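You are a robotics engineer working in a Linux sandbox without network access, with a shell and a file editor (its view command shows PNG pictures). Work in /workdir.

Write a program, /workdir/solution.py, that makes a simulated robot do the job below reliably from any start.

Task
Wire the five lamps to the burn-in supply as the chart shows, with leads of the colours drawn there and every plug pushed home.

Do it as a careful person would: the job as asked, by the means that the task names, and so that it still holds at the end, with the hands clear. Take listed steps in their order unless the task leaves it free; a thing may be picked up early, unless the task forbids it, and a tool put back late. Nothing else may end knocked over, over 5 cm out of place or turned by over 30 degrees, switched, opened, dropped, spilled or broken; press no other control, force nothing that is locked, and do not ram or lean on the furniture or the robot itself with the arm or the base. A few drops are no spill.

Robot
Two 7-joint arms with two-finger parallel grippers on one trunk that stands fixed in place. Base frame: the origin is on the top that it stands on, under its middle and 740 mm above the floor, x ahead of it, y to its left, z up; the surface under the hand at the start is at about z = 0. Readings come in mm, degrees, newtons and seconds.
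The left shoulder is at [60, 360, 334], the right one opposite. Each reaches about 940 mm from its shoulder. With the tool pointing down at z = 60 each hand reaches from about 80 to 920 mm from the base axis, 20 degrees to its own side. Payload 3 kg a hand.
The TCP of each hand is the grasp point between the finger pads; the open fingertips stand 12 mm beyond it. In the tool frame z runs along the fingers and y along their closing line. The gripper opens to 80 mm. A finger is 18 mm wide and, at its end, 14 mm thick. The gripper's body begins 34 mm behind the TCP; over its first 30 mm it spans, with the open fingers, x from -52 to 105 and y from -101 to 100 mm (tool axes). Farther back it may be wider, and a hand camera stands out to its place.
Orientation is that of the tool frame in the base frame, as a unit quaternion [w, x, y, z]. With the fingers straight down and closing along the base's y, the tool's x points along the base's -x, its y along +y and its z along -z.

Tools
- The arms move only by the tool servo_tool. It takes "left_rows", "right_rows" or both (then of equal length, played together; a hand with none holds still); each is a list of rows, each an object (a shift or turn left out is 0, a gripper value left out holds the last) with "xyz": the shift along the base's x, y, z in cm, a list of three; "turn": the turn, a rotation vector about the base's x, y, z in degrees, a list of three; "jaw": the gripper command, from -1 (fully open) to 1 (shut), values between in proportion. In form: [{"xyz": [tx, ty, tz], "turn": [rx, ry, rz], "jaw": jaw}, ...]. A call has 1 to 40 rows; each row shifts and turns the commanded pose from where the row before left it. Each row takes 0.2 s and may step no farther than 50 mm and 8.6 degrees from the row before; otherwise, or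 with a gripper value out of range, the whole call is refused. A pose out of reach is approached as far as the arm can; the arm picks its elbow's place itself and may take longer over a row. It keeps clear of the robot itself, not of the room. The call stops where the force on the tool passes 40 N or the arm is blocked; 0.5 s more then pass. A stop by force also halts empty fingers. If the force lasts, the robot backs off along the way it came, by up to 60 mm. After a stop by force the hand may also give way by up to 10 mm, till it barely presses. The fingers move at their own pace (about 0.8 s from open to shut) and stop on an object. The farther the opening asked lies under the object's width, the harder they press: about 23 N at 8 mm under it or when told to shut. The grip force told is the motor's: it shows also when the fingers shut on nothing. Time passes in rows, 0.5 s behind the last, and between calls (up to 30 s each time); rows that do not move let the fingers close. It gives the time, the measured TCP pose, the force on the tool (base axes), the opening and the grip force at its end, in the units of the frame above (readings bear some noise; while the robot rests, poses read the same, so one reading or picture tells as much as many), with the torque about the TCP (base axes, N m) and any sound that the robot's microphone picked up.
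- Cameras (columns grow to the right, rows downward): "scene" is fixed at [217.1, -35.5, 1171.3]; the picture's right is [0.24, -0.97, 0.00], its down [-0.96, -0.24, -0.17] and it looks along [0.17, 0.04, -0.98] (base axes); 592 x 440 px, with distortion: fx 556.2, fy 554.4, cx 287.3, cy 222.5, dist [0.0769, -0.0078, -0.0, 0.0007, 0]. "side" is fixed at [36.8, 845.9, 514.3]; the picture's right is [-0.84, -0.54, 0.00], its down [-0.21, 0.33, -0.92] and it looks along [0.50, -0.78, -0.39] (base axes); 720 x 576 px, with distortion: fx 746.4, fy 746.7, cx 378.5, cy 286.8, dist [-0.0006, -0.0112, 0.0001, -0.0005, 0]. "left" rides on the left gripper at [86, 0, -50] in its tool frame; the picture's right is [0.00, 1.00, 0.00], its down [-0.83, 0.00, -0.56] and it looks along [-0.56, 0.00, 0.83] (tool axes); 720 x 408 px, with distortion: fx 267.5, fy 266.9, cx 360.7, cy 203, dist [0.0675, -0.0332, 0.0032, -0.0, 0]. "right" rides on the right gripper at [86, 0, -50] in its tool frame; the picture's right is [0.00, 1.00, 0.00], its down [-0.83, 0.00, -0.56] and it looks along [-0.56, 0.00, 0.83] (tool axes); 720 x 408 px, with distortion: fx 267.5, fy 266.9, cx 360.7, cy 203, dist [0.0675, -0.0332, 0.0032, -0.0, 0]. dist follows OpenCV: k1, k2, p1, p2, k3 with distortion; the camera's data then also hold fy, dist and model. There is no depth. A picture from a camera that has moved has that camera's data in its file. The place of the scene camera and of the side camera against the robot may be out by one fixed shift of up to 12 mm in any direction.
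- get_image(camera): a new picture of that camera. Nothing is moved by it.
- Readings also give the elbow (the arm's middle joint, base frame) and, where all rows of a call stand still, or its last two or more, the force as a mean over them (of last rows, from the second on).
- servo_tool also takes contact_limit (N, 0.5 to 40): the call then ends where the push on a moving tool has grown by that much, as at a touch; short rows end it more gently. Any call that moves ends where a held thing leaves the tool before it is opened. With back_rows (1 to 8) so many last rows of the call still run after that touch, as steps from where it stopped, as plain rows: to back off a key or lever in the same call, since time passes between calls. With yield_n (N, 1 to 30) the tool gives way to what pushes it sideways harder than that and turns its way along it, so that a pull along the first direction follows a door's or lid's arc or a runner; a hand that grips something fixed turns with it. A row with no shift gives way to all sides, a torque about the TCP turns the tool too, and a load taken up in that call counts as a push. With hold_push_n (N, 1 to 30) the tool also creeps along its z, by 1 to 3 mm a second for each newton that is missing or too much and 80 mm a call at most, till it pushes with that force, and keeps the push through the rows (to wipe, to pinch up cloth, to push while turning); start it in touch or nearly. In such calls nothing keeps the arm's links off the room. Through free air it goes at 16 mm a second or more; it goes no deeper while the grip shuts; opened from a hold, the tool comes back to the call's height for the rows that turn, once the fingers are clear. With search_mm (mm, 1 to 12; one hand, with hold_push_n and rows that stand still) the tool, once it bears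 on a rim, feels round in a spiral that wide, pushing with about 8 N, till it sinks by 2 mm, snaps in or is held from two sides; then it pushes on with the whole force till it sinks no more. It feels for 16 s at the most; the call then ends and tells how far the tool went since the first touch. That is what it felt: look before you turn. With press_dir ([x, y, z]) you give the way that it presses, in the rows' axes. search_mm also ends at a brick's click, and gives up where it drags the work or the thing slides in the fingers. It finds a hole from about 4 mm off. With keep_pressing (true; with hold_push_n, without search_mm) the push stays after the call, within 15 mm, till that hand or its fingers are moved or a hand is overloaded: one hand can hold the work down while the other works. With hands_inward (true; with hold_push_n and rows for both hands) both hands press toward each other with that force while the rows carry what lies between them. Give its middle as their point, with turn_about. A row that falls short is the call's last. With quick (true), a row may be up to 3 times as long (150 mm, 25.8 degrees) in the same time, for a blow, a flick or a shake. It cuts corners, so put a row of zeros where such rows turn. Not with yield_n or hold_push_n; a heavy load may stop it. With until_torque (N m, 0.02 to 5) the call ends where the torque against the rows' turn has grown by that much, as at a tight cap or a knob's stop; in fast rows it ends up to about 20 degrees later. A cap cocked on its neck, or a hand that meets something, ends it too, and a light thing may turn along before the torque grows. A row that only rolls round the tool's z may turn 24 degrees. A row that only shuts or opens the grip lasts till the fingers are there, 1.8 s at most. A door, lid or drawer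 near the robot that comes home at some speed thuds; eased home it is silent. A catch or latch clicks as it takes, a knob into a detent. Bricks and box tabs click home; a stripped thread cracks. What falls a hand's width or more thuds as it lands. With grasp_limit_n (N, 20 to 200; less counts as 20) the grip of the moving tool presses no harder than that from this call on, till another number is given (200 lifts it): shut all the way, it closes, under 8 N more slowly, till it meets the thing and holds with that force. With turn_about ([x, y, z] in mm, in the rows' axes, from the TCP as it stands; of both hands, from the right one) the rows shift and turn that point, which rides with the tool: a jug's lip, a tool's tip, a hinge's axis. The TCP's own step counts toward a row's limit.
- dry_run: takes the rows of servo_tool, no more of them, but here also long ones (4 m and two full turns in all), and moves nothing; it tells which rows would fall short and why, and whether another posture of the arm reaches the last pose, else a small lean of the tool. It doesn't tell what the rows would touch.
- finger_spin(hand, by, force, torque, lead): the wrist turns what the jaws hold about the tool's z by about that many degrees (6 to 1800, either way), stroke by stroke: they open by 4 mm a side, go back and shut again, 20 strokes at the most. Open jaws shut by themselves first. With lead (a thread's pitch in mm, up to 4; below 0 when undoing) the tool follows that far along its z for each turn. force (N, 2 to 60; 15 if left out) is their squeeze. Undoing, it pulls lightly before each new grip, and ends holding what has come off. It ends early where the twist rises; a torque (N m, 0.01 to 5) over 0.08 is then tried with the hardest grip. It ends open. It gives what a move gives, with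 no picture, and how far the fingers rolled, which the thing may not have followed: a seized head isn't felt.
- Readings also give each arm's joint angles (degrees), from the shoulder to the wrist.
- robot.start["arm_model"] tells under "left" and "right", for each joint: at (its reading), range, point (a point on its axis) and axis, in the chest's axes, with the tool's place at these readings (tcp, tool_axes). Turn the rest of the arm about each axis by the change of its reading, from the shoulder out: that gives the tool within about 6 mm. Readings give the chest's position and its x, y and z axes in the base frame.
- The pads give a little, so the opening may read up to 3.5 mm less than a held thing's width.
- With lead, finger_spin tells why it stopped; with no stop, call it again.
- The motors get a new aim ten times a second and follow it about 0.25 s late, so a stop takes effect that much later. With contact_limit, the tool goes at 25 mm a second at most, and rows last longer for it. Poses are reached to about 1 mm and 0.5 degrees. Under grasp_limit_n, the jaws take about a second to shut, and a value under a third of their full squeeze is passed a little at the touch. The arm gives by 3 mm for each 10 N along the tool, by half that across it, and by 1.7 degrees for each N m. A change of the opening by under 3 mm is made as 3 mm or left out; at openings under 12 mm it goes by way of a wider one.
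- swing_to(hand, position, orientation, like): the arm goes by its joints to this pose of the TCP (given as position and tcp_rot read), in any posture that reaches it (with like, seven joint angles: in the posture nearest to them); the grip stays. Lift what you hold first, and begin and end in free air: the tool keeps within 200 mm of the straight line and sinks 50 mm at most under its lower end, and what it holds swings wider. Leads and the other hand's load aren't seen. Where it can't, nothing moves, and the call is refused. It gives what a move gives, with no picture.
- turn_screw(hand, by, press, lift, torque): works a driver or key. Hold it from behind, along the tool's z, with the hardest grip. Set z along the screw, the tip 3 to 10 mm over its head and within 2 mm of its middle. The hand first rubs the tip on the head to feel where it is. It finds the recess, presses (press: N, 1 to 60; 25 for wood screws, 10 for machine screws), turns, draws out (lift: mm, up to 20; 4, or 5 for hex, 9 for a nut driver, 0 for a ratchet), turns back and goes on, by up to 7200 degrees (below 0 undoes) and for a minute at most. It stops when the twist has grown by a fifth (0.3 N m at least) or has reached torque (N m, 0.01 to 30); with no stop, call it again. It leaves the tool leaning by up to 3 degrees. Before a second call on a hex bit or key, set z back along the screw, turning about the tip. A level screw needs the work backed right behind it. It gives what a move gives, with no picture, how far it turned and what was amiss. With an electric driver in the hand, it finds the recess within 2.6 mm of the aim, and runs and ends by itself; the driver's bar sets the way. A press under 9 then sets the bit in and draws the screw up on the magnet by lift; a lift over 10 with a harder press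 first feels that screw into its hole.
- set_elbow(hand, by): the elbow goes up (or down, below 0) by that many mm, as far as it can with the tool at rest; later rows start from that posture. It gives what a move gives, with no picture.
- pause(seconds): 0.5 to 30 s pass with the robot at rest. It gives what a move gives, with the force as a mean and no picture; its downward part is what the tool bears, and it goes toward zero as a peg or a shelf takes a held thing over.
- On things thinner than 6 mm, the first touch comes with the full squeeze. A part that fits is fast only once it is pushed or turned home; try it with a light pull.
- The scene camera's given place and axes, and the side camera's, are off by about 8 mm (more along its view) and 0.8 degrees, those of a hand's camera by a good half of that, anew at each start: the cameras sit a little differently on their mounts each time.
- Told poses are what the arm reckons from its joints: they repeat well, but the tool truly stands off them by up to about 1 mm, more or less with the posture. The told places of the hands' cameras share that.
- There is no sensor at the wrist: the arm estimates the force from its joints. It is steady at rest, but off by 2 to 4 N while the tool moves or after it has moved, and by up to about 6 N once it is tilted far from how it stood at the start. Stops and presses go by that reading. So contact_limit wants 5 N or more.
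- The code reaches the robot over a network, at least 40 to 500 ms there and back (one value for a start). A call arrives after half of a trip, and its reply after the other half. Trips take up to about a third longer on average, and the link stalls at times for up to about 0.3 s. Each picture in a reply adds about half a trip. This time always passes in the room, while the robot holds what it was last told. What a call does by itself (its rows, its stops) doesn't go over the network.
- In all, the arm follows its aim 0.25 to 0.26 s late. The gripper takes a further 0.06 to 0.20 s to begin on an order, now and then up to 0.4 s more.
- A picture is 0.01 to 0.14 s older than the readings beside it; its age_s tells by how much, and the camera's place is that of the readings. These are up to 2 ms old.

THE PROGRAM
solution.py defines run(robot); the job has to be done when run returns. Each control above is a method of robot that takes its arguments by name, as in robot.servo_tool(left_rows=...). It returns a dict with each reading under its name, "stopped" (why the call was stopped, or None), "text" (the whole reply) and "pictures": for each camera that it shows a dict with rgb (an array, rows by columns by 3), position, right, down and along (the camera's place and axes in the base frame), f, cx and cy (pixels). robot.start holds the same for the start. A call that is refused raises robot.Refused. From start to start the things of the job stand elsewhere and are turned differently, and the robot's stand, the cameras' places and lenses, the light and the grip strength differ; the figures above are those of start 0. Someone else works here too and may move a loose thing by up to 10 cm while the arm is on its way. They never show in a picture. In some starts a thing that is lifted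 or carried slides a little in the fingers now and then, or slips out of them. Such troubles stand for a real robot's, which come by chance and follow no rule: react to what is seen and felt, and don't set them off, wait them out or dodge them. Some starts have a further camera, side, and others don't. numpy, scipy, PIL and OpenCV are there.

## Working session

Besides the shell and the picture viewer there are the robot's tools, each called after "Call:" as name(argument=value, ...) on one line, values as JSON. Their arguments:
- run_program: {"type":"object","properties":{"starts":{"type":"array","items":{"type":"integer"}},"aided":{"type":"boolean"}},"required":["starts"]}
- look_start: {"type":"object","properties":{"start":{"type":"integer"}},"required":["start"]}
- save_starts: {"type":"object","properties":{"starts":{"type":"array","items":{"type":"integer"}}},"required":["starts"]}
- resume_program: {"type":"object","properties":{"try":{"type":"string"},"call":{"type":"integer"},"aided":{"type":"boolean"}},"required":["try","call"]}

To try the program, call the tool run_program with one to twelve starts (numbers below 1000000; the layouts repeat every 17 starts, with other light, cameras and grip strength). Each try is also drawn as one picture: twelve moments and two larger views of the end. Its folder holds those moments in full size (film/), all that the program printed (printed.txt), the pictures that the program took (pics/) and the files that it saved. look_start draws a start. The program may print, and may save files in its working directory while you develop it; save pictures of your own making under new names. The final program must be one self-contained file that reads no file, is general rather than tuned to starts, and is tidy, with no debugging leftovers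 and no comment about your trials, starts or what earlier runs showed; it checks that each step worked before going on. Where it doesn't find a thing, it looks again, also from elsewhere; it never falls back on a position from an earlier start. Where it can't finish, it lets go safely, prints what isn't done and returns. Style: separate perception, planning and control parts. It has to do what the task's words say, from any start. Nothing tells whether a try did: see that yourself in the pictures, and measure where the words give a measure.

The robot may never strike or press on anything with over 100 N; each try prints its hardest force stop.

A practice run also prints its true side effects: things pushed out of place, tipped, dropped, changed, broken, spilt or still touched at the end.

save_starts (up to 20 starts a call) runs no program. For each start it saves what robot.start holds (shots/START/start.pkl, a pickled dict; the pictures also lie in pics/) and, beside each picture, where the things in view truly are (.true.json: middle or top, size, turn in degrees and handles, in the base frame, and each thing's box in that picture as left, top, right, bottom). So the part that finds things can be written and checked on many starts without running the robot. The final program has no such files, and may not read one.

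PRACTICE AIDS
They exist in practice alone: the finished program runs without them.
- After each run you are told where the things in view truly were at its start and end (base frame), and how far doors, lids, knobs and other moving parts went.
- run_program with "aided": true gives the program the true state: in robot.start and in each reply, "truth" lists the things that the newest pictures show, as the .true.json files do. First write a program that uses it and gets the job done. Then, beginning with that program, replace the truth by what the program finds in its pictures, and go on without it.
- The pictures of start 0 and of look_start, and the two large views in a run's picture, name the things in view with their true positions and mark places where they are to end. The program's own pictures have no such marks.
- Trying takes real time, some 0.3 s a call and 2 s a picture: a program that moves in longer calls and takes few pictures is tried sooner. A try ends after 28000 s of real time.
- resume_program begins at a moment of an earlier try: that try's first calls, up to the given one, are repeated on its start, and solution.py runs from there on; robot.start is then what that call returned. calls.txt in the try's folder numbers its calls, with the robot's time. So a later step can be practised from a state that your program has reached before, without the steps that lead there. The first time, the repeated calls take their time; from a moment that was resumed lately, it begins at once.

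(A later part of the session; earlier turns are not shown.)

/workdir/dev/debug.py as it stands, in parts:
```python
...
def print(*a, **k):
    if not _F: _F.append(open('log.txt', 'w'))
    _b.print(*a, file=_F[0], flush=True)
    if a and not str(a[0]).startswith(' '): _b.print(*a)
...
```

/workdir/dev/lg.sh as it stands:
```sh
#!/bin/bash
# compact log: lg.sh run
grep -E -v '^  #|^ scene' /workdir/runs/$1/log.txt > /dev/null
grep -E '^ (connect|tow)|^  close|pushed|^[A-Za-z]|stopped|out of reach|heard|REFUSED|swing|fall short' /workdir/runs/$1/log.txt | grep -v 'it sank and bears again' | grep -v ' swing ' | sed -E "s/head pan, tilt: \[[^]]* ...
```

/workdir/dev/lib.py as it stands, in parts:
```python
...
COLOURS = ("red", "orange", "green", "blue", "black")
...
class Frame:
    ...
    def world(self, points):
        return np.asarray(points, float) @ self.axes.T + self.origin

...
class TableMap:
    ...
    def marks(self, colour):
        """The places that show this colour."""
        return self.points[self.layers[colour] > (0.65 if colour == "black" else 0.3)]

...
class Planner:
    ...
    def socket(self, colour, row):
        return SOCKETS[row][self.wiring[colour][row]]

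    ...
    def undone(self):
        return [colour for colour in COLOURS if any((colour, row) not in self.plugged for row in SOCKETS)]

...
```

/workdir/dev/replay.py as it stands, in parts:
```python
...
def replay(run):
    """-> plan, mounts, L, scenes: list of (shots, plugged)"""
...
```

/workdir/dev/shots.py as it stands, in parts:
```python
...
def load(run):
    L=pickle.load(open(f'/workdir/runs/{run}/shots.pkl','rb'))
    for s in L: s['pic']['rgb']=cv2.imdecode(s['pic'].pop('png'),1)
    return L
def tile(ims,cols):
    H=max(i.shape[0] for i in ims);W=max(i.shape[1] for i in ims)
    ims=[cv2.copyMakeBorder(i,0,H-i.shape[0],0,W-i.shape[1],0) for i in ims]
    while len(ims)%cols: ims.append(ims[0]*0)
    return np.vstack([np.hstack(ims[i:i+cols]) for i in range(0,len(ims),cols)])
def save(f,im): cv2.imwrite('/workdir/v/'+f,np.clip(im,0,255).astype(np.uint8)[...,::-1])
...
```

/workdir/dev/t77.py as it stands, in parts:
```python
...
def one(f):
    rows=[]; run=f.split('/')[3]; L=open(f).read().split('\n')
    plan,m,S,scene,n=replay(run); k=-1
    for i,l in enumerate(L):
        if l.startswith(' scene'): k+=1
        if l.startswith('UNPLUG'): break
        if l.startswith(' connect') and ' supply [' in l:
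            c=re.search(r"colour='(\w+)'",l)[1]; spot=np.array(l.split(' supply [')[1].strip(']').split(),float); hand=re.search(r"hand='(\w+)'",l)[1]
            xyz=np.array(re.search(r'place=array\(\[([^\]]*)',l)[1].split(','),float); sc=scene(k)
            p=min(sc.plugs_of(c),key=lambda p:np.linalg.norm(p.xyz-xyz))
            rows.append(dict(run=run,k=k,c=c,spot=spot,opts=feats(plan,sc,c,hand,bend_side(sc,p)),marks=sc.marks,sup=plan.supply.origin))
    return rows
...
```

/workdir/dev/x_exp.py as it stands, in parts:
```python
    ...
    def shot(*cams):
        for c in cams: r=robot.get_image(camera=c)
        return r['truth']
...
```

```bash
cd /workdir; ls runs | tail -14; cat dev/lq.sh; dev/lq.sh 051_start230 200 | grep -v "regrip"; cat dev/debug.py | head -120
```

```text
049_start219
050_start219
051_start211
051_start212
051_start214
051_start218
051_start221
051_start222
051_start226
051_start230
051_start232
051_start236
051_start249
051_start253
#!/bin/bash
/workdir/dev/lg.sh $1 ${2:-150} | grep -v "^ close '" | grep -v 'set_e\|heard: snap\|pushed again\|p=\[[^]]*, 1[0-9]\.[0-9]\] .*changed by\|^ #.* dry ' | sed -E 's/ j=\[[^]]*\]//; s/stopped in row [0-9]+ \([a-z ]*\): //; s/\(\[/[/g; s/\]\)/]/g' | awk '/^ (connect|tow)|^UNPLUG/{n++} {print}'
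 connect 'black', 'left', [362.9, 312.2, 14.5], yaw=7.5), cost=1.0, yaw=7.5) supply [217.5 115.6 7. ]
 pushed black left [-4.6 0.7 -0.7] 1
 tow 'orange', 'right', [ 447. , -532.2, 14.5], yaw=7.6), cost=0.5, yaw=7.6)
 connect 'orange', 'left', [162.1, 11.5, 14.5], yaw=-146.6), cost=0.6, yaw=-146.6) supply [219.3 -52.4 7. ]
 pushed orange left [-4.7 0.6 -0.6] 1
 connect 'orange', 'right', [187.7, -68.3, 14.5], yaw=75.6), opening=44.0, cost=3.6, yaw=75.6) lamp None
 STOPPED "the force on the tool changed by as much as was asked; the commanded pose now lies on the row's line, as far along as the tool got"
 pushed orange right [-2.8 -0. -0.7] 1
 connect 'green', 'right', [ 524. , -465.3, 14.5], yaw=22.3), cost=0.4, yaw=22.3) supply [222.8 156.2 7. ]
 pushed green right [-4.1 -0.2 -0.8] 1
 connect 'black', 'right', [205.7, 80.8, 14.5], yaw=88.2), cost=0.2, yaw=88.2) lamp None
 pushed black right [-2.9 -0.3 -0.8] 1
 tow 'green', 'right', [257.9, 89.3, 13. ], yaw=101.1), cost=1.9, yaw=101.1, ahead=97.0)
 STOPPED "the force on the tool changed by as much as was asked; the commanded pose now lies on the row's line, as far along as the tool got"
 connect 'green', 'right', [182.1, 122.7, 14.5], yaw=190.4), cost=0.4, yaw=-169.5) lamp None
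 pushed green right [-2.5 0.4 -1.2] 1
 connect 'blue', 'left', [370.2, 188. , 14.5], yaw=1.7), cost=0.5, yaw=1.7) supply [203.7 190.2 7. ]
 pushed blue left [-17.5 1.2 0.9] 0
FAILED push blue
 connect 'blue', 'left', [414.7, 212.3, 14.5], yaw=-95.3), cost=0.9, yaw=-95.3) supply [203.7 190.2 7. ]
 pushed blue left [-18. 1.3 -0.5] 0
FAILED push blue
 connect 'blue', 'left', [209.6, 40.3, 14.5], yaw=-180.9), cost=0.8, yaw=179.0) supply [203.7 190.2 7. ]
 pushed blue left [-18.7 0.8 -0.5] 0
FAILED push blue
 connect 'blue', 'left', [403.1, 207.2, 14.5], yaw=-79.1), cost=1.0, yaw=-79.1) supply [305.5 253.6 7. ]
 pushed blue left [-19.5 1.6 -0.6] 0
FAILED push blue
 connect 'blue', 'left', [201.4, 55.9, 14.5], yaw=-144.8), cost=0.3, yaw=-144.8) supply [203.7 190.2 7. ]
 pushed blue left [-3.9 0.3 0.1] 1
 tow 'red', 'left', [344.5, 139.5, 13. ], yaw=-27.6), cost=2.0, yaw=332.3, ahead=85.0)
 STOPPED "the force on the tool changed by as much as was asked; the commanded pose now lies on the row's line, as far along as the tool got"
 connect 'red', 'left', [348.3, 155.4, 14.5], yaw=-96.6), cost=0.4, yaw=-96.6) supply [406.9 298.6 7. ]
 pushed red left [-4.7 0.6 -0.4] 1
 connect 'red', 'right', [386.6, 280.6, 14.5], yaw=67.4), cost=0.3, yaw=67.4) lamp None
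 pushed red right [-2.6 -0. -1.2] 1
 connect 'blue', 'right', [195.9, 168.2, 14.5], yaw=93.0), cost=0.8, yaw=93.0) lamp None
 pushed blue right [-2.8 0.2 -0.4] 1
inspect 0
gaps black:-0.5 orange:-0.3 green:-0.1 blue:2.9 red:-0.4
inspect 0
gaps black:-0.4 orange:-0.3 green:0.2 blue:3.0 red:-0.1
inspect 0
gaps black:-0.4 orange:-0.4 green:0.2 blue:3.0 red:-0.2
done in 17 clock 2584
Pressed, but not seen to be home in the supply: blue
real time 1624 cpu 71

# ---------------- development hooks ----------------
import pickle as _pickle, time as _time, traceback as _tb
_LOG = []
import builtins as _b
_F = []
def print(*a, **k):
    if not _F: _F.append(open('log.txt', 'w'))
    _b.print(*a, file=_F[0], flush=True)
    if a and not str(a[0]).startswith(' '): _b.print(*a)
class _Spy:
    def __init__(s, robot):
        s._r = robot; s.start = robot.start; s.Refused = robot.Refused; s.n = 0; s.last = robot.start
    def __getattr__(s, name):
        f = getattr(s._r, name)
        def call(**kw):
            s.n += 1
            try:
                r = f(**kw)
            except s.Refused as e:
                print(f'  #{s.n} {name} REFUSED {e}'); raise
            if name == 'get_image':
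                cam = kw['camera']; p = dict(r['pictures'][cam])
                p['png'] = cv2.imencode('.png', p.pop('rgb'))[1]
                _LOG.append(dict(n=s.n, cam=cam, pic=p, truth=r.get('truth'), state={k: v for k, v in s.last.items() if k.startswith(('left', 'right'))}, tag=_TAG[0], by='/'.join([f.name for f in _tb.extract_stack() if f.name != 'g'][-5:-2])))
                print(f'  #{s.n} image {cam} shot{len(_LOG)-1}')
            elif name == 'dry_run':
                print(f'  #{s.n} dry', r['text'][:170].replace('\n', ' | '))
            else:
                s.last = r
                if r['stopped'] and r['stopped'] not in _SEEN: _SEEN.add(r['stopped']); print('  STOPPED', repr(r['stopped']))
                h = kw.get('hand') or ('left' if 'left_rows' in kw else 'right')
                ex = [l for l in r['text'].split('\n') if not l.startswith(('left_', 'right_', 'chest', 'clock', 'truth', 'left joints', 'right joints'))]
                print(f"  #{s.n} {name[:5]} {h[0]} t={r['clock']:.0f} p={r[h+'_position']} F={r[h+'_contact_force']} w={r[h+'_gripper_width']} j={[round(j) for j in r[h+'_joint angles']]}", *ex)
            return r
        return call
_TAG = [""]; _SEEN = set()
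np.set_printoptions(precision=1, suppress=True, legacy="1.25")
_run = run
def run(robot):
    t = _time.time()
    try:
        _run(_Spy(robot))
    finally:
        _pickle.dump(_LOG, open('shots.pkl', 'wb'))
        print('real time', round(_time.time() - t), 'cpu', round(_time.process_time()))

def _wrap(cls, name, before=None, after=None):
    f = getattr(cls, name)
    def g(self, *a, **k):
        if before: before(self, *a, **k)
        r = f(self, *a, **k)
        if after: after(self, r, *a, **k)
        return r
    setattr(cls, name, g)
_SN = [0, 0]
def _pushed(s, r, hold):
    seat = s.plan.seat(hold.hand, hold.colour)
    print("   pushed", hold.colour, hold.hand, np.round(Frame(*seat.xyz[:2], seat.yaw).local(s.arms.position(hold.hand)) - seat.xyz[2] * UP, 1), int(r))
    if not r: print("FAILED push", hold.colour)
def _scene(s, scene, wide=False):
    print(" scene", [(p.colour, *np.round(p.xyz[:2]).tolist(), round(p.yaw), round(p.score, 2), len(scene.cable_of(p))) for p in scene.plugs])
_wrap(Job, "close_look", after=lambda s, r, *a: print("  close", r))
_wrap(Job, "take", after=lambda s, r, hold, exact: r or print("MISSED", hold.colour))
_wrap(Job, "way_down", after=lambda s, r, *a: print(" landing", r and r[-1]))
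_wrap(Job, "lay", after=lambda s, r, hold, way: r or print("FAILED lay", hold.colour))
_wrap(Job, "put_back", before=lambda s, hold, way: print("PUTBACK", hold.colour, s.arms.state["stopped"]))
_wrap(Job, "move_lead", before=lambda s, scene, hold: print(" tow", hold))
_wrap(Job, "connect", before=lambda s, scene, hold, spot: print(" connect", hold, s.plan.next_row(hold.colour), spot))
_wrap(Job, "unplug", before=lambda s, scene, end: print("UNPLUG", end))
_wrap(Job, "reseat", before=lambda s, end: print(" reseat", end))
_wrap(Job, "regrip", before=lambda s, *a: print(" regrip"))
_wrap(Job, "push_home", after=_pushed)
_wrap(Job, "survey", after=_scene)
_wrap(Job, "step", before=lambda s: _SN.__setitem__(0, _SN[0] + 1))
_wrap(Job, "inspect", before=lambda s: print("inspect", s.arms.heard["pop"]))
_wrap(Job, "inspect", after=lambda s, r: r and print("done in", _SN[0], "clock", round(s.arms.state["clock"])))
_stand_out = stand_out
def stand_out(maps, supply, socket, colour):
    r = _stand_out(maps, supply, socket, colour); _GAPS.append((colour, r and round(r, 1))); return r
_GAPS = []
_wrap(Job, "doubtful", after=lambda s, r: (print("gaps", *[f"{c}:{g}" for c, g in _GAPS]), _GAPS.clear()))
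```

```bash
cd /workdir; cat dev/mm.py; grep -n "pushed\|image" runs/051_start230/log.txt | sed -n 1,200p | awk '{printf "%s ", $0; if (/pushed/) print ""}' | cut -c1-420 | sed 's/ image / /g; s/  */ /g'; ls runs/051_start230 runs/051_start230/film | head -40
```

```text
# mm.py RUN:k,k,k ... : mosaics of chosen surveys of several runs (cropped)
from lib import *; from shots import *; import sys,re
st=2.0; ims=[]
for arg in sys.argv[1:]:
    run,ks=arg.split(':'); L=load(run); log=open(f'/workdir/runs/{run}/log.txt').read().split('\n'); sv=[];cur=[]
    for l in log:
        m=re.search(r'shot(\d+)',l)
        if m and 'survey' in L[int(m[1])]['by']: cur.append(L[int(m[1])])
        if l.startswith(' scene'): sv.append([cur,[]]); cur=[]
        if sv and l.startswith((' connect',' tow')): sv[-1][1].append(l)
    xs=np.arange(600,70,-st); ys=np.arange(460,-540,-st); G=grid([0,0,5],heading(0),heading(90),xs,ys)
    px=lambda p:(int((460-p[1])/st),int((600-p[0])/st))
    for k in map(int,ks.split(',')):
        shots,notes=sv[k]; im=np.zeros(G.shape,np.float32); best=np.full(G.shape[:2],1e9)
        for s in shots[:3] if len(shots)<4 else [shots[0],shots[1],shots[4]]:
            v=View(s['pic']); d=np.linalg.norm((G-v.position)[...,:2]*[.5,1],axis=-1); d[~(v.shows(G)&(v.project(G)[...,1]<v.finger_row))]=1e9
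            c=v.sample(G); c*=np.array([170,160,135])/np.median(c[d<1e8],axis=0)
            im[d<best]=c[d<best]; best=np.minimum(best,d)
        im=np.clip(im,0,255).astype(np.uint8); t=run[-2:]+':'+str(k)
        for n in notes:
            A=[np.array(x.replace(',',' ').split(),float) for x in re.findall(r'\[([-0-9., ]+)\]',n)]
            t+=' '+n.split()[0]+' '+' '.join(re.findall(r"'(\w+)'",n)[:2]); cv2.circle(im,px(A[0]),9,(255,255,0),1)
            if 'None' not in n[-6:]: cv2.drawMarker(im,px(A[-1]),(255,0,255),0,12,1)
        cv2.putText(im,t,(4,14),0,.5,(0,255,255),1); ims.append(im)
save('a.png',tile(ims,int(__import__("os").environ.get("C",3))))
3: #3 left shot0 5: #5 left shot1 8: #8 left shot2 10: #10 left shot3 12: #12 left shot4 14: #14 left shot5 19: #19 right shot6 21: #21 right shot7 23: #23 right shot8 25: #25 right shot9 27: #27 right shot10 29: #29 right shot11 32: #32 left shot12 38: #36 left shot13 57: pushed black left [-4.6 0.7 -0.7] 1 
61: #55 left shot14 63: #57 left shot15 66: #60 right shot16 72: #64 right shot17 92: #82 right shot18 94: #84 right shot19 97: #87 left shot20 103: #91 left shot21 121: pushed orange left [-4.7 0.6 -0.6] 1 
125: #110 left shot22 127: #112 left shot23 130: #115 right shot24 136: #119 right shot25 155: pushed orange right [-2.8 -0. -0.7] 1 
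159: #137 right shot26 161: #139 right shot27 164: #142 left shot28 170: #146 right shot29 189: pushed green right [-4.1 -0.2 -0.8] 1 
193: #166 right shot30 195: #168 right shot31 198: #171 left shot32 204: #175 right shot33 220: pushed black right [-2.9 -0.3 -0.8] 1 
224: #192 right shot34 226: #194 right shot35 229: #197 left shot36 236: #202 right shot37 253: #216 right shot38 255: #218 right shot39 258: #221 left shot40 265: #226 right shot41 281: pushed green right [-2.5 0.4 -1.2] 1 
285: #243 right shot42 287: #245 right shot43 290: #248 left shot44 296: #252 left shot45 315: pushed blue left [-17.5 1.2 0.9] 0 
330: #282 left shot46 332: #284 left shot47 335: #287 right shot48 341: #291 left shot49 360: pushed blue left [-18. 1.3 -0.5] 0 
374: #320 left shot50 376: #322 left shot51 379: #325 right shot52 385: #329 left shot53 405: pushed blue left [-18.7 0.8 -0.5] 0 
420: #360 left shot54 422: #362 left shot55 425: #365 right shot56 431: #369 left shot57 450: pushed blue left [-19.5 1.6 -0.6] 0 
464: #398 left shot58 466: #400 left shot59 469: #403 right shot60 475: #407 left shot61 495: pushed blue left [-3.9 0.3 0.1] 1 
499: #428 left shot62 501: #430 left shot63 504: #433 right shot64 510: #437 left shot65 529: #453 left shot66 531: #455 left shot67 534: #458 right shot68 540: #462 left shot69 558: pushed red left [-4.7 0.6 -0.4] 1 
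562: #481 left shot70 564: #483 left shot71 567: #486 right shot72 574: #491 right shot73 590: pushed red right [-2.6 -0. -1.2] 1 
594: #508 right shot74 596: #510 right shot75 599: #513 left shot76 606: #518 right shot77 622: pushed blue right [-2.8 0.2 -0.4] 1 
628: #536 right shot78 630: #538 right shot79 632: #540 right shot80 634: #542 right shot81 636: #544 right shot82 638: #546 right shot83 640: #548 right shot84 709: #609 right shot85 711: #611 right shot86 713: #613 right shot87 715: #615 right shot88 717: #617 right shot89 719: #619 right shot90 721: #621 right shot91 
runs/051_start230:
calls.txt
film
film.png
log.txt
pics
printed.txt
shots.pkl
solution.py

runs/051_start230/film:
00_0s.png
01_40s.png
02_83s.png
03_254s.png
04_383s.png
05_564s.png
06_776s.png
07_1116s.png
08_1517s.png
09_1928s.png
10_2255s.png
11_2589s.png
```

```bash
cd /workdir/dev; C=3 python3 mm.py 051_start230:5,6,7,8,9,10,11,12,13; cat shots.py; python3 - <<'E'
from lib import *; from shots import *
L=load('051_start230')
ims=[L[i]['pic']['rgb'] for i in (38,42,46,62)]
save('b.png',tile(ims,2))
E
```

```text
import pickle,cv2,numpy as np
def load(run):
    L=pickle.load(open(f'/workdir/runs/{run}/shots.pkl','rb'))
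    for s in L: s['pic']['rgb']=cv2.imdecode(s['pic'].pop('png'),1)
    return L
def tile(ims,cols):
    H=max(i.shape[0] for i in ims);W=max(i.shape[1] for i in ims)
    ims=[cv2.copyMakeBorder(i,0,H-i.shape[0],0,W-i.shape[1],0) for i in ims]
    while len(ims)%cols: ims.append(ims[0]*0)
    return np.vstack([np.hstack(ims[i:i+cols]) for i in range(0,len(ims),cols)])
def save(f,im): cv2.imwrite('/workdir/v/'+f,np.clip(im,0,255).astype(np.uint8)[...,::-1])
RUNS=[f'006_start{i}' for i in (1,2,3,4,5,8,9,10,11,14,15,16)]
```

View /workdir/v/a.png

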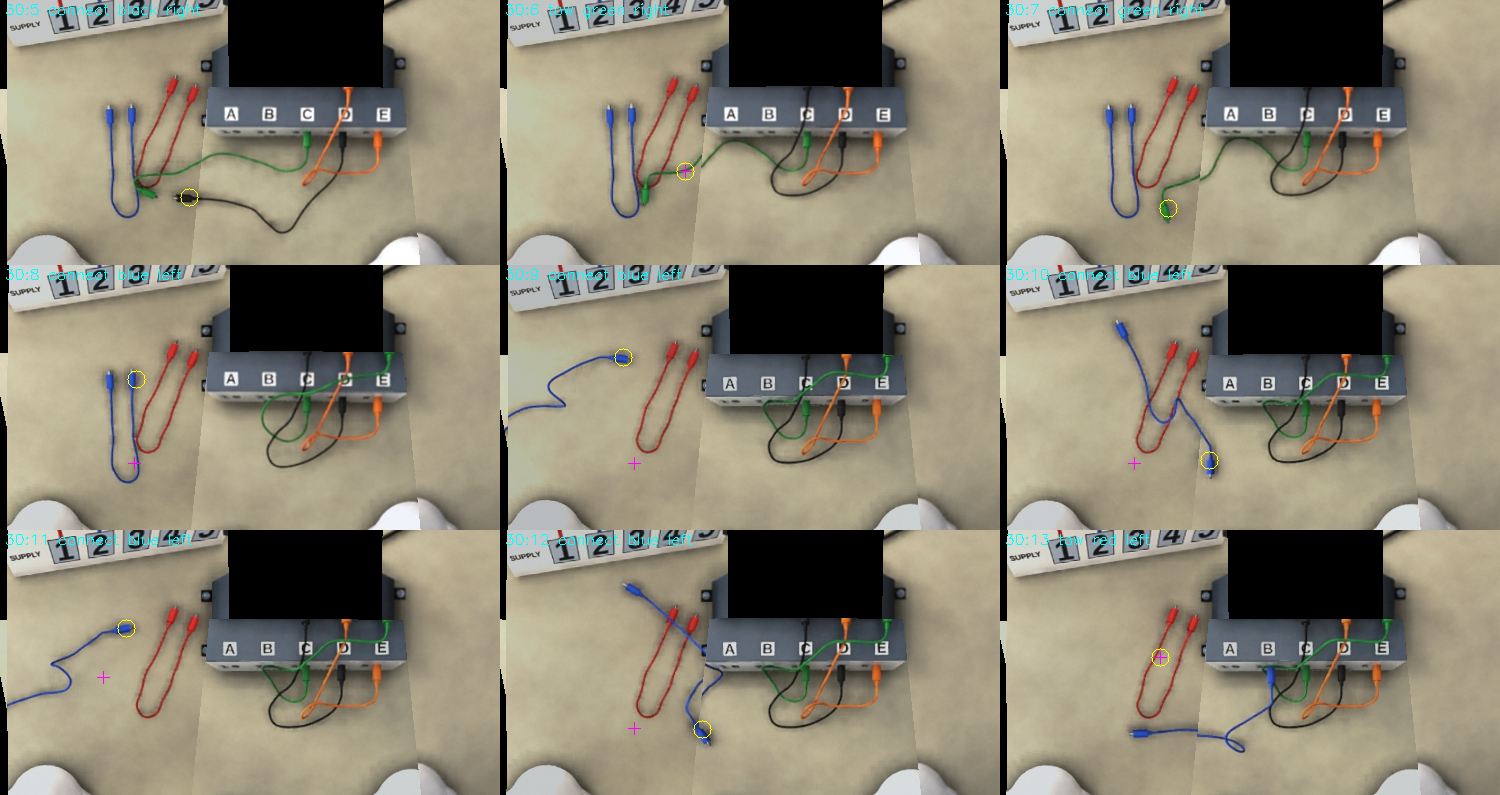

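View /workdir/v/b.png

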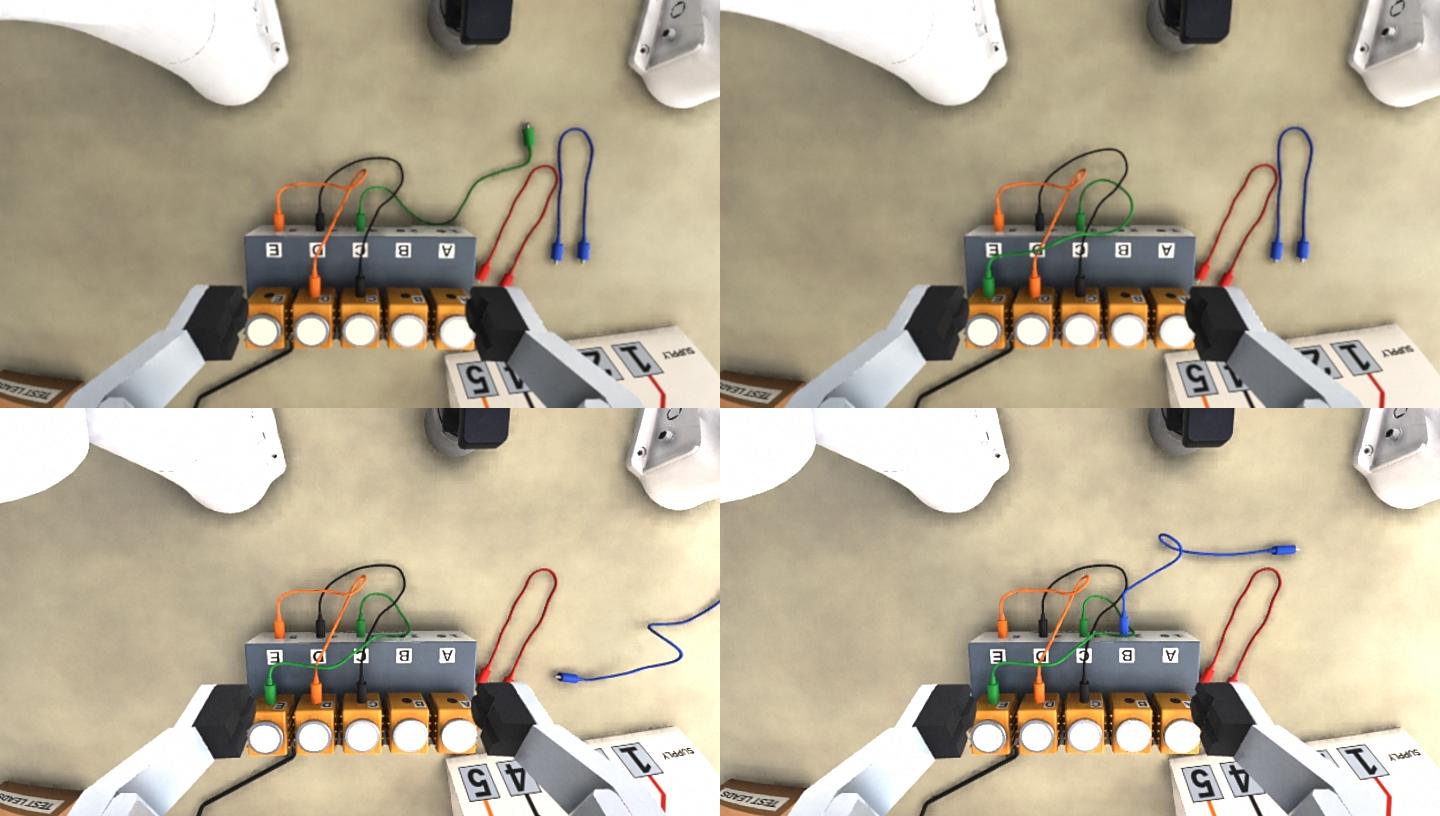

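```bash
cd /workdir; for r in 236 253 218; do echo == $r; grep -B22 "^FAILED push" runs/051_start$r/log.txt | sed -E 's/ j=\[[^]]*\]//' | grep -v "dry" | cut -c1-260; done
```

```text
== 236
 connect Hold(colour='black', hand='right', pose=Pose(xyz=array([188.2,  53.8,  14.5]), yaw=94.45273523164389, pitch=0.0), opening=28.0, cost=3.3795193963245245, place=array([188. ,  55.7,   7. ]), yaw=94.45273523164389, plug=Plug(colour='black', xyz=array([18
  #186 servo r t=695 p=[188.1, 53.8, 109.8] F=[-0.9, -1.2, -0.5] w=79.9
  #187 image right shot38
  close Hold(colour='black', hand='right', pose=Pose(xyz=array([187.9,  55.5,  14.5]), yaw=94.22472805808616, pitch=0.0), opening=28.0, cost=0.638019976947473, place=array([187.7,  57.5,   7. ]), yaw=94.22472805808616, plug=Plug(colour='black', xyz=array([187.
  #188 servo r t=697 p=[188.6, 55.9, 32.8] F=[0.4, -1.4, -0.2] w=28.4
  #189 servo r t=698 p=[188.9, 55.5, 20.8] F=[-0.6, 0.1, 0.6] w=28.4
  #190 servo r t=702 p=[188.1, 55.5, 15.0] F=[-0.7, -1.5, 0.6] w=28.4
  #191 servo r t=704 p=[188.1, 55.5, 14.9] F=[-1.0, -1.7, 0.8] w=14.2
  #192 servo r t=721 p=[368.3, -149.7, 165.7] F=[-2.0, -0.4, 1.0] w=14.2
  #193 servo r t=724 p=[368.6, -150.1, 106.1] F=[-1.1, -1.6, -0.5] w=14.2
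  #194 servo r t=726 p=[380.6, -149.8, 105.7] F=[-1.0, -2.0, -0.4] w=14.2
  #195 servo r t=745 p=[391.9, -149.7, 104.4] F=[-9.5, -18.4, 1.0] w=13.2 the right tool went since the first touch: [4.2, 0.4, -1.0]
  #196 servo r t=747 p=[392.5, -149.3, 104.2] F=[-21.2, -16.4, 4.1] w=13.2
  #197 servo r t=749 p=[392.3, -149.6, 102.0] F=[-22.7, -18.7, 7.7] w=13.2
  #198 servo r t=752 p=[392.1, -149.5, 99.7] F=[-23.3, -19.1, 3.8] w=13.2
  #199 servo r t=754 p=[392.6, -149.4, 98.1] F=[-22.9, -17.2, 7.4] w=13.2
  #200 servo r t=758 p=[395.4, -149.6, 101.9] F=[-24.1, -16.9, 0.0] w=13.2
  STOPPED 'stopped in row 6 (right hand): the force on the tool passed its limit at 40 N (the readings are from after the stop); the commanded pose is now the measured one'
  #201 servo r t=760 p=[398.0, -149.7, 103.7] F=[-3.4, -3.6, 0.5] w=13.2 stops so far: 1, the hardest at 40 N stopped in row 6 (right hand): the force on the tool passed its limit at 40 N (the readings are from after the stop); the commanded pose is now the me
  #202 servo r t=762 p=[368.6, -150.1, 103.8] F=[0.6, -2.1, -0.9] w=13.2 stops so far: 1, the hardest at 40 N
   pushed black right [-25.6  -0.3  -1.7] 0
FAILED push black
== 253
 connect Hold(colour='orange', hand='right', pose=Pose(xyz=array([ 419.9, -530.9,   14.5]), yaw=-5.125010636716841, pitch=0.0), opening=28.0, cost=0.5605507171615702, place=array([ 421.9, -531.1,    7. ]), yaw=-5.125010636716837, plug=Plug(colour='orange', xyz
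  #139 servo r t=532 p=[420.5, -530.7, 110.2] F=[-1.7, 2.3, 1.7] w=79.9 stops so far: 1, the hardest at 40 N
  #140 image right shot29
  close Hold(colour='orange', hand='right', pose=Pose(xyz=array([ 419.8, -530.2,   14.5]), yaw=-5.931035864498099, pitch=0.0), opening=28.0, cost=0.2501562019232235, place=array([ 421.8, -530.4,    7. ]), yaw=-5.931035864498114, plug=Plug(colour='orange', xyz=
  #141 servo r t=534 p=[420.5, -529.9, 32.3] F=[0.7, 0.5, -0.6] w=28.6 stops so far: 1, the hardest at 40 N
  #142 servo r t=536 p=[420.2, -530.1, 21.3] F=[-0.4, -0.5, 0.6] w=28.6 stops so far: 1, the hardest at 40 N
  #143 servo r t=540 p=[420.5, -530.1, 15.0] F=[-0.1, 1.6, 1.0] w=28.6 stops so far: 1, the hardest at 40 N
  #144 servo r t=542 p=[420.5, -530.2, 15.0] F=[0.0, 1.8, 1.2] w=13.0 stops so far: 1, the hardest at 40 N
  #145 servo r t=561 p=[368.0, -214.1, 164.9] F=[-0.2, -0.7, 1.0] w=13.0 stops so far: 1, the hardest at 40 N
  #146 servo r t=564 p=[368.2, -214.1, 105.2] F=[-0.1, 0.8, 1.6] w=13.0 stops so far: 1, the hardest at 40 N
  #147 servo r t=567 p=[380.1, -213.9, 104.7] F=[-0.7, 1.2, -0.5] w=13.0 stops so far: 1, the hardest at 40 N
  STOPPED 'stopped in row 3 (right hand): it sank and bears again, or is held from two sides; the commanded pose is now the measured one'
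  #148 servo r t=570 p=[392.0, -214.9, 104.7] F=[-2.6, 2.6, 0.6] w=13.0 the right tool went since the first touch: [5.3, -0.6, -0.5] stops so far: 1, the hardest at 40 N stopped in row 3 (right hand): it sank and bears again, or is held from two sides; the com
  #149 servo r t=572 p=[393.2, -214.8, 102.5] F=[-23.6, -0.4, 6.7] w=13.0 stops so far: 1, the hardest at 40 N
  #150 servo r t=575 p=[392.3, -214.7, 99.9] F=[-23.0, -2.4, 12.2] w=13.0 stops so far: 1, the hardest at 40 N
  #151 servo r t=578 p=[392.0, -214.8, 98.2] F=[-22.0, -0.6, 2.0] w=13.0 stops so far: 1, the hardest at 40 N
  #152 servo r t=580 p=[391.7, -214.9, 96.6] F=[-21.8, -5.8, -0.4] w=13.0 stops so far: 1, the hardest at 40 N
  #153 servo r t=585 p=[393.9, -214.7, 101.6] F=[-24.6, 1.3, -5.2] w=13.0 stops so far: 1, the hardest at 40 N
  #154 servo r t=587 p=[398.3, -214.7, 103.8] F=[-19.8, 1.0, -3.0] w=13.0 stops so far: 1, the hardest at 40 N
  #155 servo r t=589 p=[373.9, -214.8, 107.6] F=[0.6, 3.5, 0.2] w=13.0 stops so far: 1, the hardest at 40 N
   pushed orange right [-19.9  -0.8   2.1] 0
FAILED push orange
== 218
 scene [('black', 219.0, 178.0, 97, 0.89, 32), ('green', 597.0, -263.0, 0, 0.88, 9), ('red', 421.0, 228.0, -33, 0.88, 67), ('green', 595.0, -307.0, 0, 0.88, 11), ('blue', 529.0, 244.0, 11, 0.88, 11), ('blue', 520.0, 287.0, 12, 0.86, 50), ('red', 447.0, 266.0, 
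 connect Hold(colour='orange', hand='right', pose=Pose(xyz=array([ 393.9, -443.5,   14.5]), yaw=-65.2928636241812, pitch=0.0), opening=28.0, cost=0.8071338114659126, place=array([ 394.7, -445.3,    7. ]), yaw=-65.29286362418124, plug=Plug(colour='orange', xyz=
  #91 servo r t=294 p=[393.7, -443.7, 110.3] F=[-0.1, 0.3, -1.0] w=80.1
  #92 image right shot21
  close Hold(colour='orange', hand='right', pose=Pose(xyz=array([ 394.6, -444.4,   14.5]), yaw=-66.11390901276206, pitch=0.0), opening=28.0, cost=0.4888486567002044, place=array([ 395.5, -446.2,    7. ]), yaw=-66.11390901276204, plug=Plug(colour='orange', xyz=
  #93 servo r t=296 p=[394.4, -444.3, 32.5] F=[-0.8, 0.4, -1.0] w=27.8
  #94 servo r t=298 p=[394.5, -444.5, 21.5] F=[0.0, -0.8, 0.0] w=27.8
  #95 servo r t=301 p=[394.0, -444.7, 15.0] F=[0.1, 0.6, 1.9] w=27.8
  #96 servo r t=303 p=[394.0, -444.6, 14.9] F=[-0.1, 0.6, 1.7] w=14.6
  #97 servo r t=325 p=[416.9, -64.9, 165.3] F=[-0.4, -1.1, -0.6] w=14.3
  #98 servo r t=328 p=[416.8, -65.2, 105.2] F=[-1.0, -1.6, 0.7] w=14.3
  #99 servo r t=331 p=[428.9, -65.1, 105.2] F=[-2.2, -0.3, -1.2] w=14.3
  #100 servo r t=340 p=[442.6, -64.4, 103.4] F=[-1.3, -0.1, -1.5] w=13.8 the right tool went since the first touch: [4.3, 0.4, -1.6] stopped in row 3 (right hand): it sank and bears again, or is held from two sides; the commanded pose is now the measured one
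  #101 servo r t=341 p=[442.8, -64.3, 102.9] F=[-21.9, -2.9, 4.7] w=13.8
  #102 servo r t=344 p=[444.8, -64.4, 100.6] F=[-22.5, -3.7, 4.7] w=13.8
  #103 servo r t=346 p=[446.9, -64.5, 99.1] F=[-19.8, -2.0, 4.1] w=13.8
  #104 servo r t=349 p=[447.1, -64.5, 98.1] F=[-21.9, -4.5, 4.7] w=13.5
  #105 servo r t=353 p=[449.9, -64.8, 100.2] F=[-23.0, -4.2, 0.3] w=13.5
  #106 servo r t=356 p=[446.9, -64.9, 101.6] F=[-23.5, -5.6, 4.0] w=13.5
  #107 servo r t=357 p=[424.4, -64.8, 102.8] F=[-0.1, -1.6, -1.0] w=13.5
   pushed orange right [-19.1   0.2  -2.7] 0
FAILED push orange
```

```bash
cd /workdir; for f in runs/04[4-9]*/log.txt runs/05*/log.txt; do grep -H "   pushed.* 0$" $f | sed 's/runs.//; s/.log.txt//'; done; echo; cat runs/04[4-9]*/log.txt runs/05*/log.txt | grep -c "   pushed"
```

```text
045_start157:   pushed black left [-16.5  -0.   -0.7] 0
045_start164:   pushed black right [42.  58.2 54.7] 0
048_start184:   pushed red left [-26.1  -0.    0. ] 0
049_start219:   pushed orange left [-26.    0.4  -0.2] 0
049_start219:   pushed black left [-23.5   1.6   0.1] 0
049_start219:   pushed green left [-16.3   1.5   0.9] 0
051_start218:   pushed orange right [-19.1   0.2  -2.7] 0
051_start230:   pushed blue left [-17.5   1.2   0.9] 0
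051_start230:   pushed blue left [-18.    1.3  -0.5] 0
051_start230:   pushed blue left [-18.7   0.8  -0.5] 0
051_start230:   pushed blue left [-19.5   1.6  -0.6] 0
051_start236:   pushed black right [-25.6  -0.3  -1.7] 0
051_start253:   pushed orange right [-19.9  -0.8   2.1] 0

527
```

```bash
cd /workdir/dev; cat replay.py; cat t65.py t68.py t66.py; cat mkres.py x_go.py; cat build.sh
```

```text
from lib import *; from shots import *; import re
np.set_printoptions(precision=1, suppress=True, legacy="1.25")
def replay(run):
    """-> plan, mounts, L, scenes: list of (shots, plugged)"""
    L=load(run); log=open(f'/workdir/runs/{run}/log.txt').read().split('\n')
    v=View([s for s in L if 'study_chart' in s['by']][-1]['pic']); chart=find_chart(v); wiring=read_chart(v,chart)
    sup=find_supply(View([s for s in L if 'find_supply' in s['by']][-1]['pic'])); mounts={};sups={}
    for h in HANDS: mounts[h],sups[h]=calibrate([s['pic'] for s in L if 'calibrate' in s['by'] and s['cam']==h],sup)
    plan=Planner(sups,chart,wiring); sv=[];cur=[];pl=[]
    for l in log:
        m=re.search(r'shot(\d+)',l)
        if m and 'survey' in L[int(m[1])]['by']: cur.append(L[int(m[1])])
        if l.startswith(' scene'): sv.append((cur,list(pl))); cur=[]
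        if l.startswith('   pushed ') and l.endswith(('snap',' 1')):
            c=l.split()[1]; pl.append((c,'lamp' if (c,'supply') in pl else 'supply'))
    def scene(k):
        shots,plan.plugged=sv[k][0],list(sv[k][1]); maps=[]
        for s in shots:
            h=s['cam']; p=np.array(s['state'][h+'_position'])
            _,lo,hi=min(plan.lookouts(h,True,True),key=lambda t:np.linalg.norm(t[0].xyz-p))
            maps.append(TableMap(View(s['pic'],mounts[h]),lo,hi,1.5,plan.solids()))
        return Scene(maps,plan.supply)
    return plan,mounts,L,scene,len(sv)
def fmt(h): return f"{h.colour} {h.hand} {h.pose.xyz} yaw {h.pose.yaw:.0f} p {h.pose.pitch} op {h.opening} cost {h.cost:.1f} ahead {h.ahead:.0f}"
# collect inspection shots of runs -> pickle
from replay import *; import sys,pickle,glob,os
out={}
if os.path.exists('t65.pkl'): out=pickle.load(open('t65.pkl','rb'))
for run in sys.argv[1:]:
    plan,m,L,scene,n=replay(run)
    S=[s for s in L if 'doubtful' in s['by']]
    for k in range(0,len(S),7):
        g=S[k:k+7]; h=g[0]['cam']; f=plan.supplies[h]
        out[(run,k//7)]=dict(pics=[s['pic'] for s in g],mount=m[h],sup=(*f.origin[:2],f.yaw),wiring=plan.wiring)
    print(run,len(S))
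pickle.dump(out,open('t65.pkl','wb'))
from replay import *; import pickle,sys
out=pickle.load(open('t65.pkl','rb'))
for key,d in out.items():
    sup=Frame(*d['sup']); maps=[socket_map(View(p,d['mount']),sup) for p in d['pics']]
    g={c:stand_out(maps,sup,SOCKETS['supply'][d['wiring'][c]['supply']],c) for c in COLOURS}
    u=np.median([0,*[x for x in g.values() if x is not None]])
    print(key,*[f"{c}:{'None' if x is None else round(x-u,1)}{'*' if x is None or x>u+HOME_GAP else ''}" for c,x in g.items()])
from replay import *; import pickle,sys
out=pickle.load(open('t65.pkl','rb'))
rows=[]
for a in sys.argv[1:]:
    r,k,c=a.split(':'); d=out[(r,int(k))]; sup=Frame(*d['sup']); so=SOCKETS['supply'][d['wiring'][c]['supply']]
    ims=[]
    for p in d['pics']:
        v=View(p,d['mount'])
        G=sup.world(so+grid([0,0,0],heading(0),heading(90),np.arange(10,-50,-.25),np.arange(22,-22,-.25)))
        im=np.clip(v.sample(G),0,255).astype(np.uint8); im[40,::3]=255; im[40+112,::3]=255; ims.append(im)
    rows.append(np.hstack(ims))
save('a.png',np.vstack(rows))
# mkres.py RUN:CALL ... -> x_state.py : resumed(robot) gives a Job as it stood at that call
from replay import *; import sys
out={}
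for a in sys.argv[1:]:
    run,call=a.split(':'); call=int(call); plan,m,L,scene,n=replay(run)
    v=View([s for s in L if 'study_chart' in s['by']][-1]['pic']); ch=find_chart(v); pl=[]; clock=None
    for l in open(f'/workdir/runs/{run}/log.txt'):
        k=re.match(r'  #(\d+)',l)
        if k and int(k[1])>call: break
        t=re.search(r' t=(\d+)',l)
        if t: clock=int(t[1])
        if l.startswith('   pushed ') and l.strip().endswith(' 1'):
            c=l.split()[1]; pl.append((c,'lamp' if (c,'supply') in pl else 'supply'))
    f=lambda F:(float(F.origin[0]),float(F.origin[1]),float(F.yaw))
    out[clock]=({h:m[h].tolist() for h in HANDS},{h:f(plan.supplies[h]) for h in HANDS},f(ch),plan.wiring,pl)
open('x_state.py','w').write(f'''

_STATES = {out!r}
def resumed(robot):
    mounts, sups, chart, wiring, plugged = _STATES[min(_STATES, key=lambda t: abs(t - robot.start["clock"]))]
    job = Job(robot)
    job.arms.mounts = {{h: np.array(m) for h, m in mounts.items()}}
    job.plan = Planner({{h: Frame(*s) for h, s in sups.items()}}, Frame(*chart), wiring)
    job.plan.plugged = list(plugged)
    job.last_hand = min(HANDS, key=lambda h: abs(job.arms.position(h)[1]))
    return job
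''')
print(list(out))


def run(robot):
    job = resumed(robot); job.study = lambda: None
    try:
        job.work()
    except (GiveUp, robot.Refused) as trouble:
        print(f"Not done: {trouble}.", job.plan.undone())
    job.withdraw()
#!/bin/bash
# build.sh [extra files...]
cd /workdir; cat src/*.py "$@" > solution.py; python3 -c "import ast;ast.parse(open('/workdir/solution.py').read())"; cat src/*.py > dev/lib.py
```

```bash
cd /workdir/dev; cat > t72.py <<'E'
from replay import *; import sys,pickle
from multiprocessing import Pool
def one(run):
    plan,m,L,scene,n=replay(run); log=open(f'/workdir/runs/{run}/log.txt').read().split('\n'); k=-1; out=[]; cur=[]; front=None; pend=None
    for l in log:
        mm=re.search(r'shot(\d+)',l)
        if mm and 'survey' in L[int(mm[1])]['by']: cur.append(L[int(mm[1])])
        if l.startswith(' scene'): k+=1; front=cur[0]; cur=[]; pend=None
        if l.startswith(' connect') and ' supply ' in l: pend=re.search(r"colour='(\w+)'",l)[1]
        if l.startswith('   pushed') and pend:
            sc=scene(k); fin=[c for c in COLOURS if c not in plan.undone()]
            if fin:
                so=plan.socket(pend,'supply'); foot=plan.supply.world(so*[1,1,0]+[-5,0,7])
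                d={c:float(np.sort(np.linalg.norm((sc.marks[c]-foot)[:,:2],axis=1))[3]) for c in fin}
                c=min(d,key=d.get); out.append((run,k,pend,l.strip()[-1],c,round(d[c])))
            pend=None
    return out
with Pool(2) as p:
    R=[r for o in p.map(one,sys.argv[1:]) for r in o]
print(len(R))
for r in sorted(R,key=lambda r:r[-1])[:25]: print(r)
print([r for r in R if r[3]=='0'])
E
time python3 t72.py $(ls ../runs | grep "^04[89]\|^051")
```

```text
117
('048_start202', 13, 'blue', '1', 'black', 3)
('049_start213', 9, 'blue', '1', 'green', 3)
('049_start209', 12, 'orange', '1', 'black', 6)
('048_start179', 11, 'blue', '1', 'green', 8)
('051_start230', 12, 'blue', '1', 'green', 12)
('051_start230', 11, 'blue', '0', 'green', 13)
('051_start230', 8, 'blue', '0', 'green', 15)
('051_start230', 10, 'blue', '0', 'green', 15)
('049_start208', 9, 'green', '1', 'red', 17)
('051_start230', 9, 'blue', '0', 'green', 17)
('049_start206', 6, 'blue', '1', 'green', 19)
('049_start213', 6, 'green', '1', 'orange', 22)
('049_start219', 62, 'black', '1', 'green', 26)
('049_start219', 17, 'green', '1', 'black', 27)
('051_start249', 8, 'blue', '1', 'green', 27)
('048_start171', 8, 'green', '1', 'red', 35)
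('048_start184', 5, 'green', '1', 'red', 37)
('051_start222', 8, 'green', '1', 'red', 38)
('048_start180', 10, 'blue', '1', 'black', 39)
('049_start205', 8, 'green', '1', 'red', 39)
('049_start207', 7, 'blue', '1', 'black', 40)
('048_start185', 16, 'blue', '1', 'black', 41)
('049_start210', 7, 'blue', '1', 'black', 41)
('051_start236', 15, 'blue', '1', 'green', 41)
('051_start218', 7, 'blue', '1', 'black', 43)
[('051_start230', 8, 'blue', '0', 'green', 15), ('051_start230', 9, 'blue', '0', 'green', 17), ('051_start230', 10, 'blue', '0', 'green', 15), ('051_start230', 11, 'blue', '0', 'green', 13)]
real	1m59.409s
user	3m36.903s
sys	0m1.748s
```

```bash
cd /workdir/dev; python3 t65.py $(ls ../runs | grep "^051") | tr '\n' ' '; python3 t68.py; python3 t66.py 051_start249:0:black 051_start249:1:black 051_start249:2:black 051_start230:0:blue
```

```text
051_start211 7 051_start212 7 051_start214 7 051_start218 7 051_start221 7 051_start222 7 051_start226 7 051_start230 21 051_start232 7 051_start236 7 051_start249 21 051_start253 7 ('048_start171', 0) red:0.3 orange:-0.1 green:-0.1 blue:0.1 black:-0.2
('048_start174', 0) red:0.0 orange:-0.1 green:-0.0 blue:0.0 black:-0.0
('048_start178', 0) red:-0.5 orange:0.1 green:-0.1 blue:-0.3 black:0.1
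('048_start179', 0) red:-0.7 orange:-0.0 green:0.0 blue:-0.1 black:1.1*
('048_start180', 0) red:-0.4 orange:0.0 green:0.0 blue:0.1 black:0.0
('048_start181', 0) red:0.1 orange:0.1 green:-0.0 blue:0.0 black:-0.5
('048_start181', 1) red:0.1 orange:-0.0 green:-0.0 blue:0.0 black:-0.5
('048_start182', 0) red:-0.2 orange:0.6 green:-0.0 blue:0.0 black:-0.5
('048_start182', 1) red:-0.3 orange:-0.0 green:-0.1 blue:0.1 black:0.0
('048_start182', 2) red:-0.0 orange:4.0* green:-0.0 blue:-0.0 black:0.0
('048_start183', 0) red:-0.0 orange:-0.0 green:0.1 blue:0.1 black:-0.4
('048_start184', 0) red:0.2 orange:0.0 green:-0.0 blue:-0.1 black:-0.4
('048_start184', 1) red:0.2 orange:-0.2 green:-0.1 blue:0.1 black:-0.4
('048_start184', 2) red:0.1 orange:-0.2 green:-0.1 blue:0.1 black:-0.4
('048_start185', 0) red:-0.2 orange:0.4 green:0.1 blue:-0.1 black:-0.3
('048_start198', 0) red:-0.2 orange:0.4 green:0.0 blue:-0.2 black:-0.0
('048_start198', 1) red:-0.4 orange:0.8* green:0.0 blue:-0.3 black:-0.0
('048_start198', 2) red:-0.2 orange:0.4 green:0.0 blue:-0.3 black:-0.0
('048_start202', 0) red:None* orange:-0.2 green:None* blue:None* black:None*
('048_start202', 1) red:-0.1 orange:-0.2 green:0.1 blue:0.1 black:-0.1
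('048_start202', 2) red:0.2 orange:-0.2 green:-0.1 blue:0.1 black:-0.1
('048_start202', 3) red:0.0 orange:-0.3 green:0.0 blue:0.0 black:-0.3
('047_start168', 0) red:-0.2 orange:0.4 green:0.1 blue:-0.1 black:2.6*
('047_start168', 1) red:-0.4 orange:0.4 green:0.1 blue:-0.2 black:0.1
('051_start230', 0) red:-0.2 orange:-0.1 green:0.1 blue:3.1* black:-0.3
('051_start230', 1) red:-0.1 orange:-0.3 green:0.2 blue:3.0* black:-0.4
('051_start230', 2) red:-0.1 orange:-0.3 green:0.3 blue:3.1* black:-0.3
('051_start249', 0) red:-0.2 orange:0.1 green:0.0 blue:-0.3 black:None*
('051_start249', 1) red:-0.4 orange:1.0* green:-0.1 blue:-0.3 black:1.3*
('051_start249', 2) red:-0.3 orange:0.0 green:0.0 blue:-0.4 black:0.6
('051_start211', 0) red:-0.5 orange:0.4 green:0.4 blue:0.0 black:-0.0
('051_start212', 0) red:0.2 orange:0.0 green:-0.0 blue:-0.1 black:-0.3
('051_start214', 0) red:0.2 orange:-0.4 green:-0.0 blue:0.0 black:-0.4
('051_start218', 0) red:0.2 orange:-0.4 green:-0.0 blue:0.0 black:-0.2
('051_start221', 0) red:-0.0 orange:0.0 green:0.1 blue:-0.0 black:-0.0
('051_start222', 0) red:-0.2 orange:0.2 green:0.0 blue:-0.0 black:-0.0
('051_start226', 0) red:0.0 orange:0.3 green:-0.2 blue:-0.0 black:-0.5
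('051_start232', 0) red:-0.5 orange:0.1 green:-0.1 blue:-0.4 black:0.3
('051_start236', 0) red:0.0 orange:-0.0 green:0.0 blue:-0.2 black:-0.0
('051_start253', 0) red:0.2 orange:-0.1 green:-0.0 blue:0.0 black:-0.2
```

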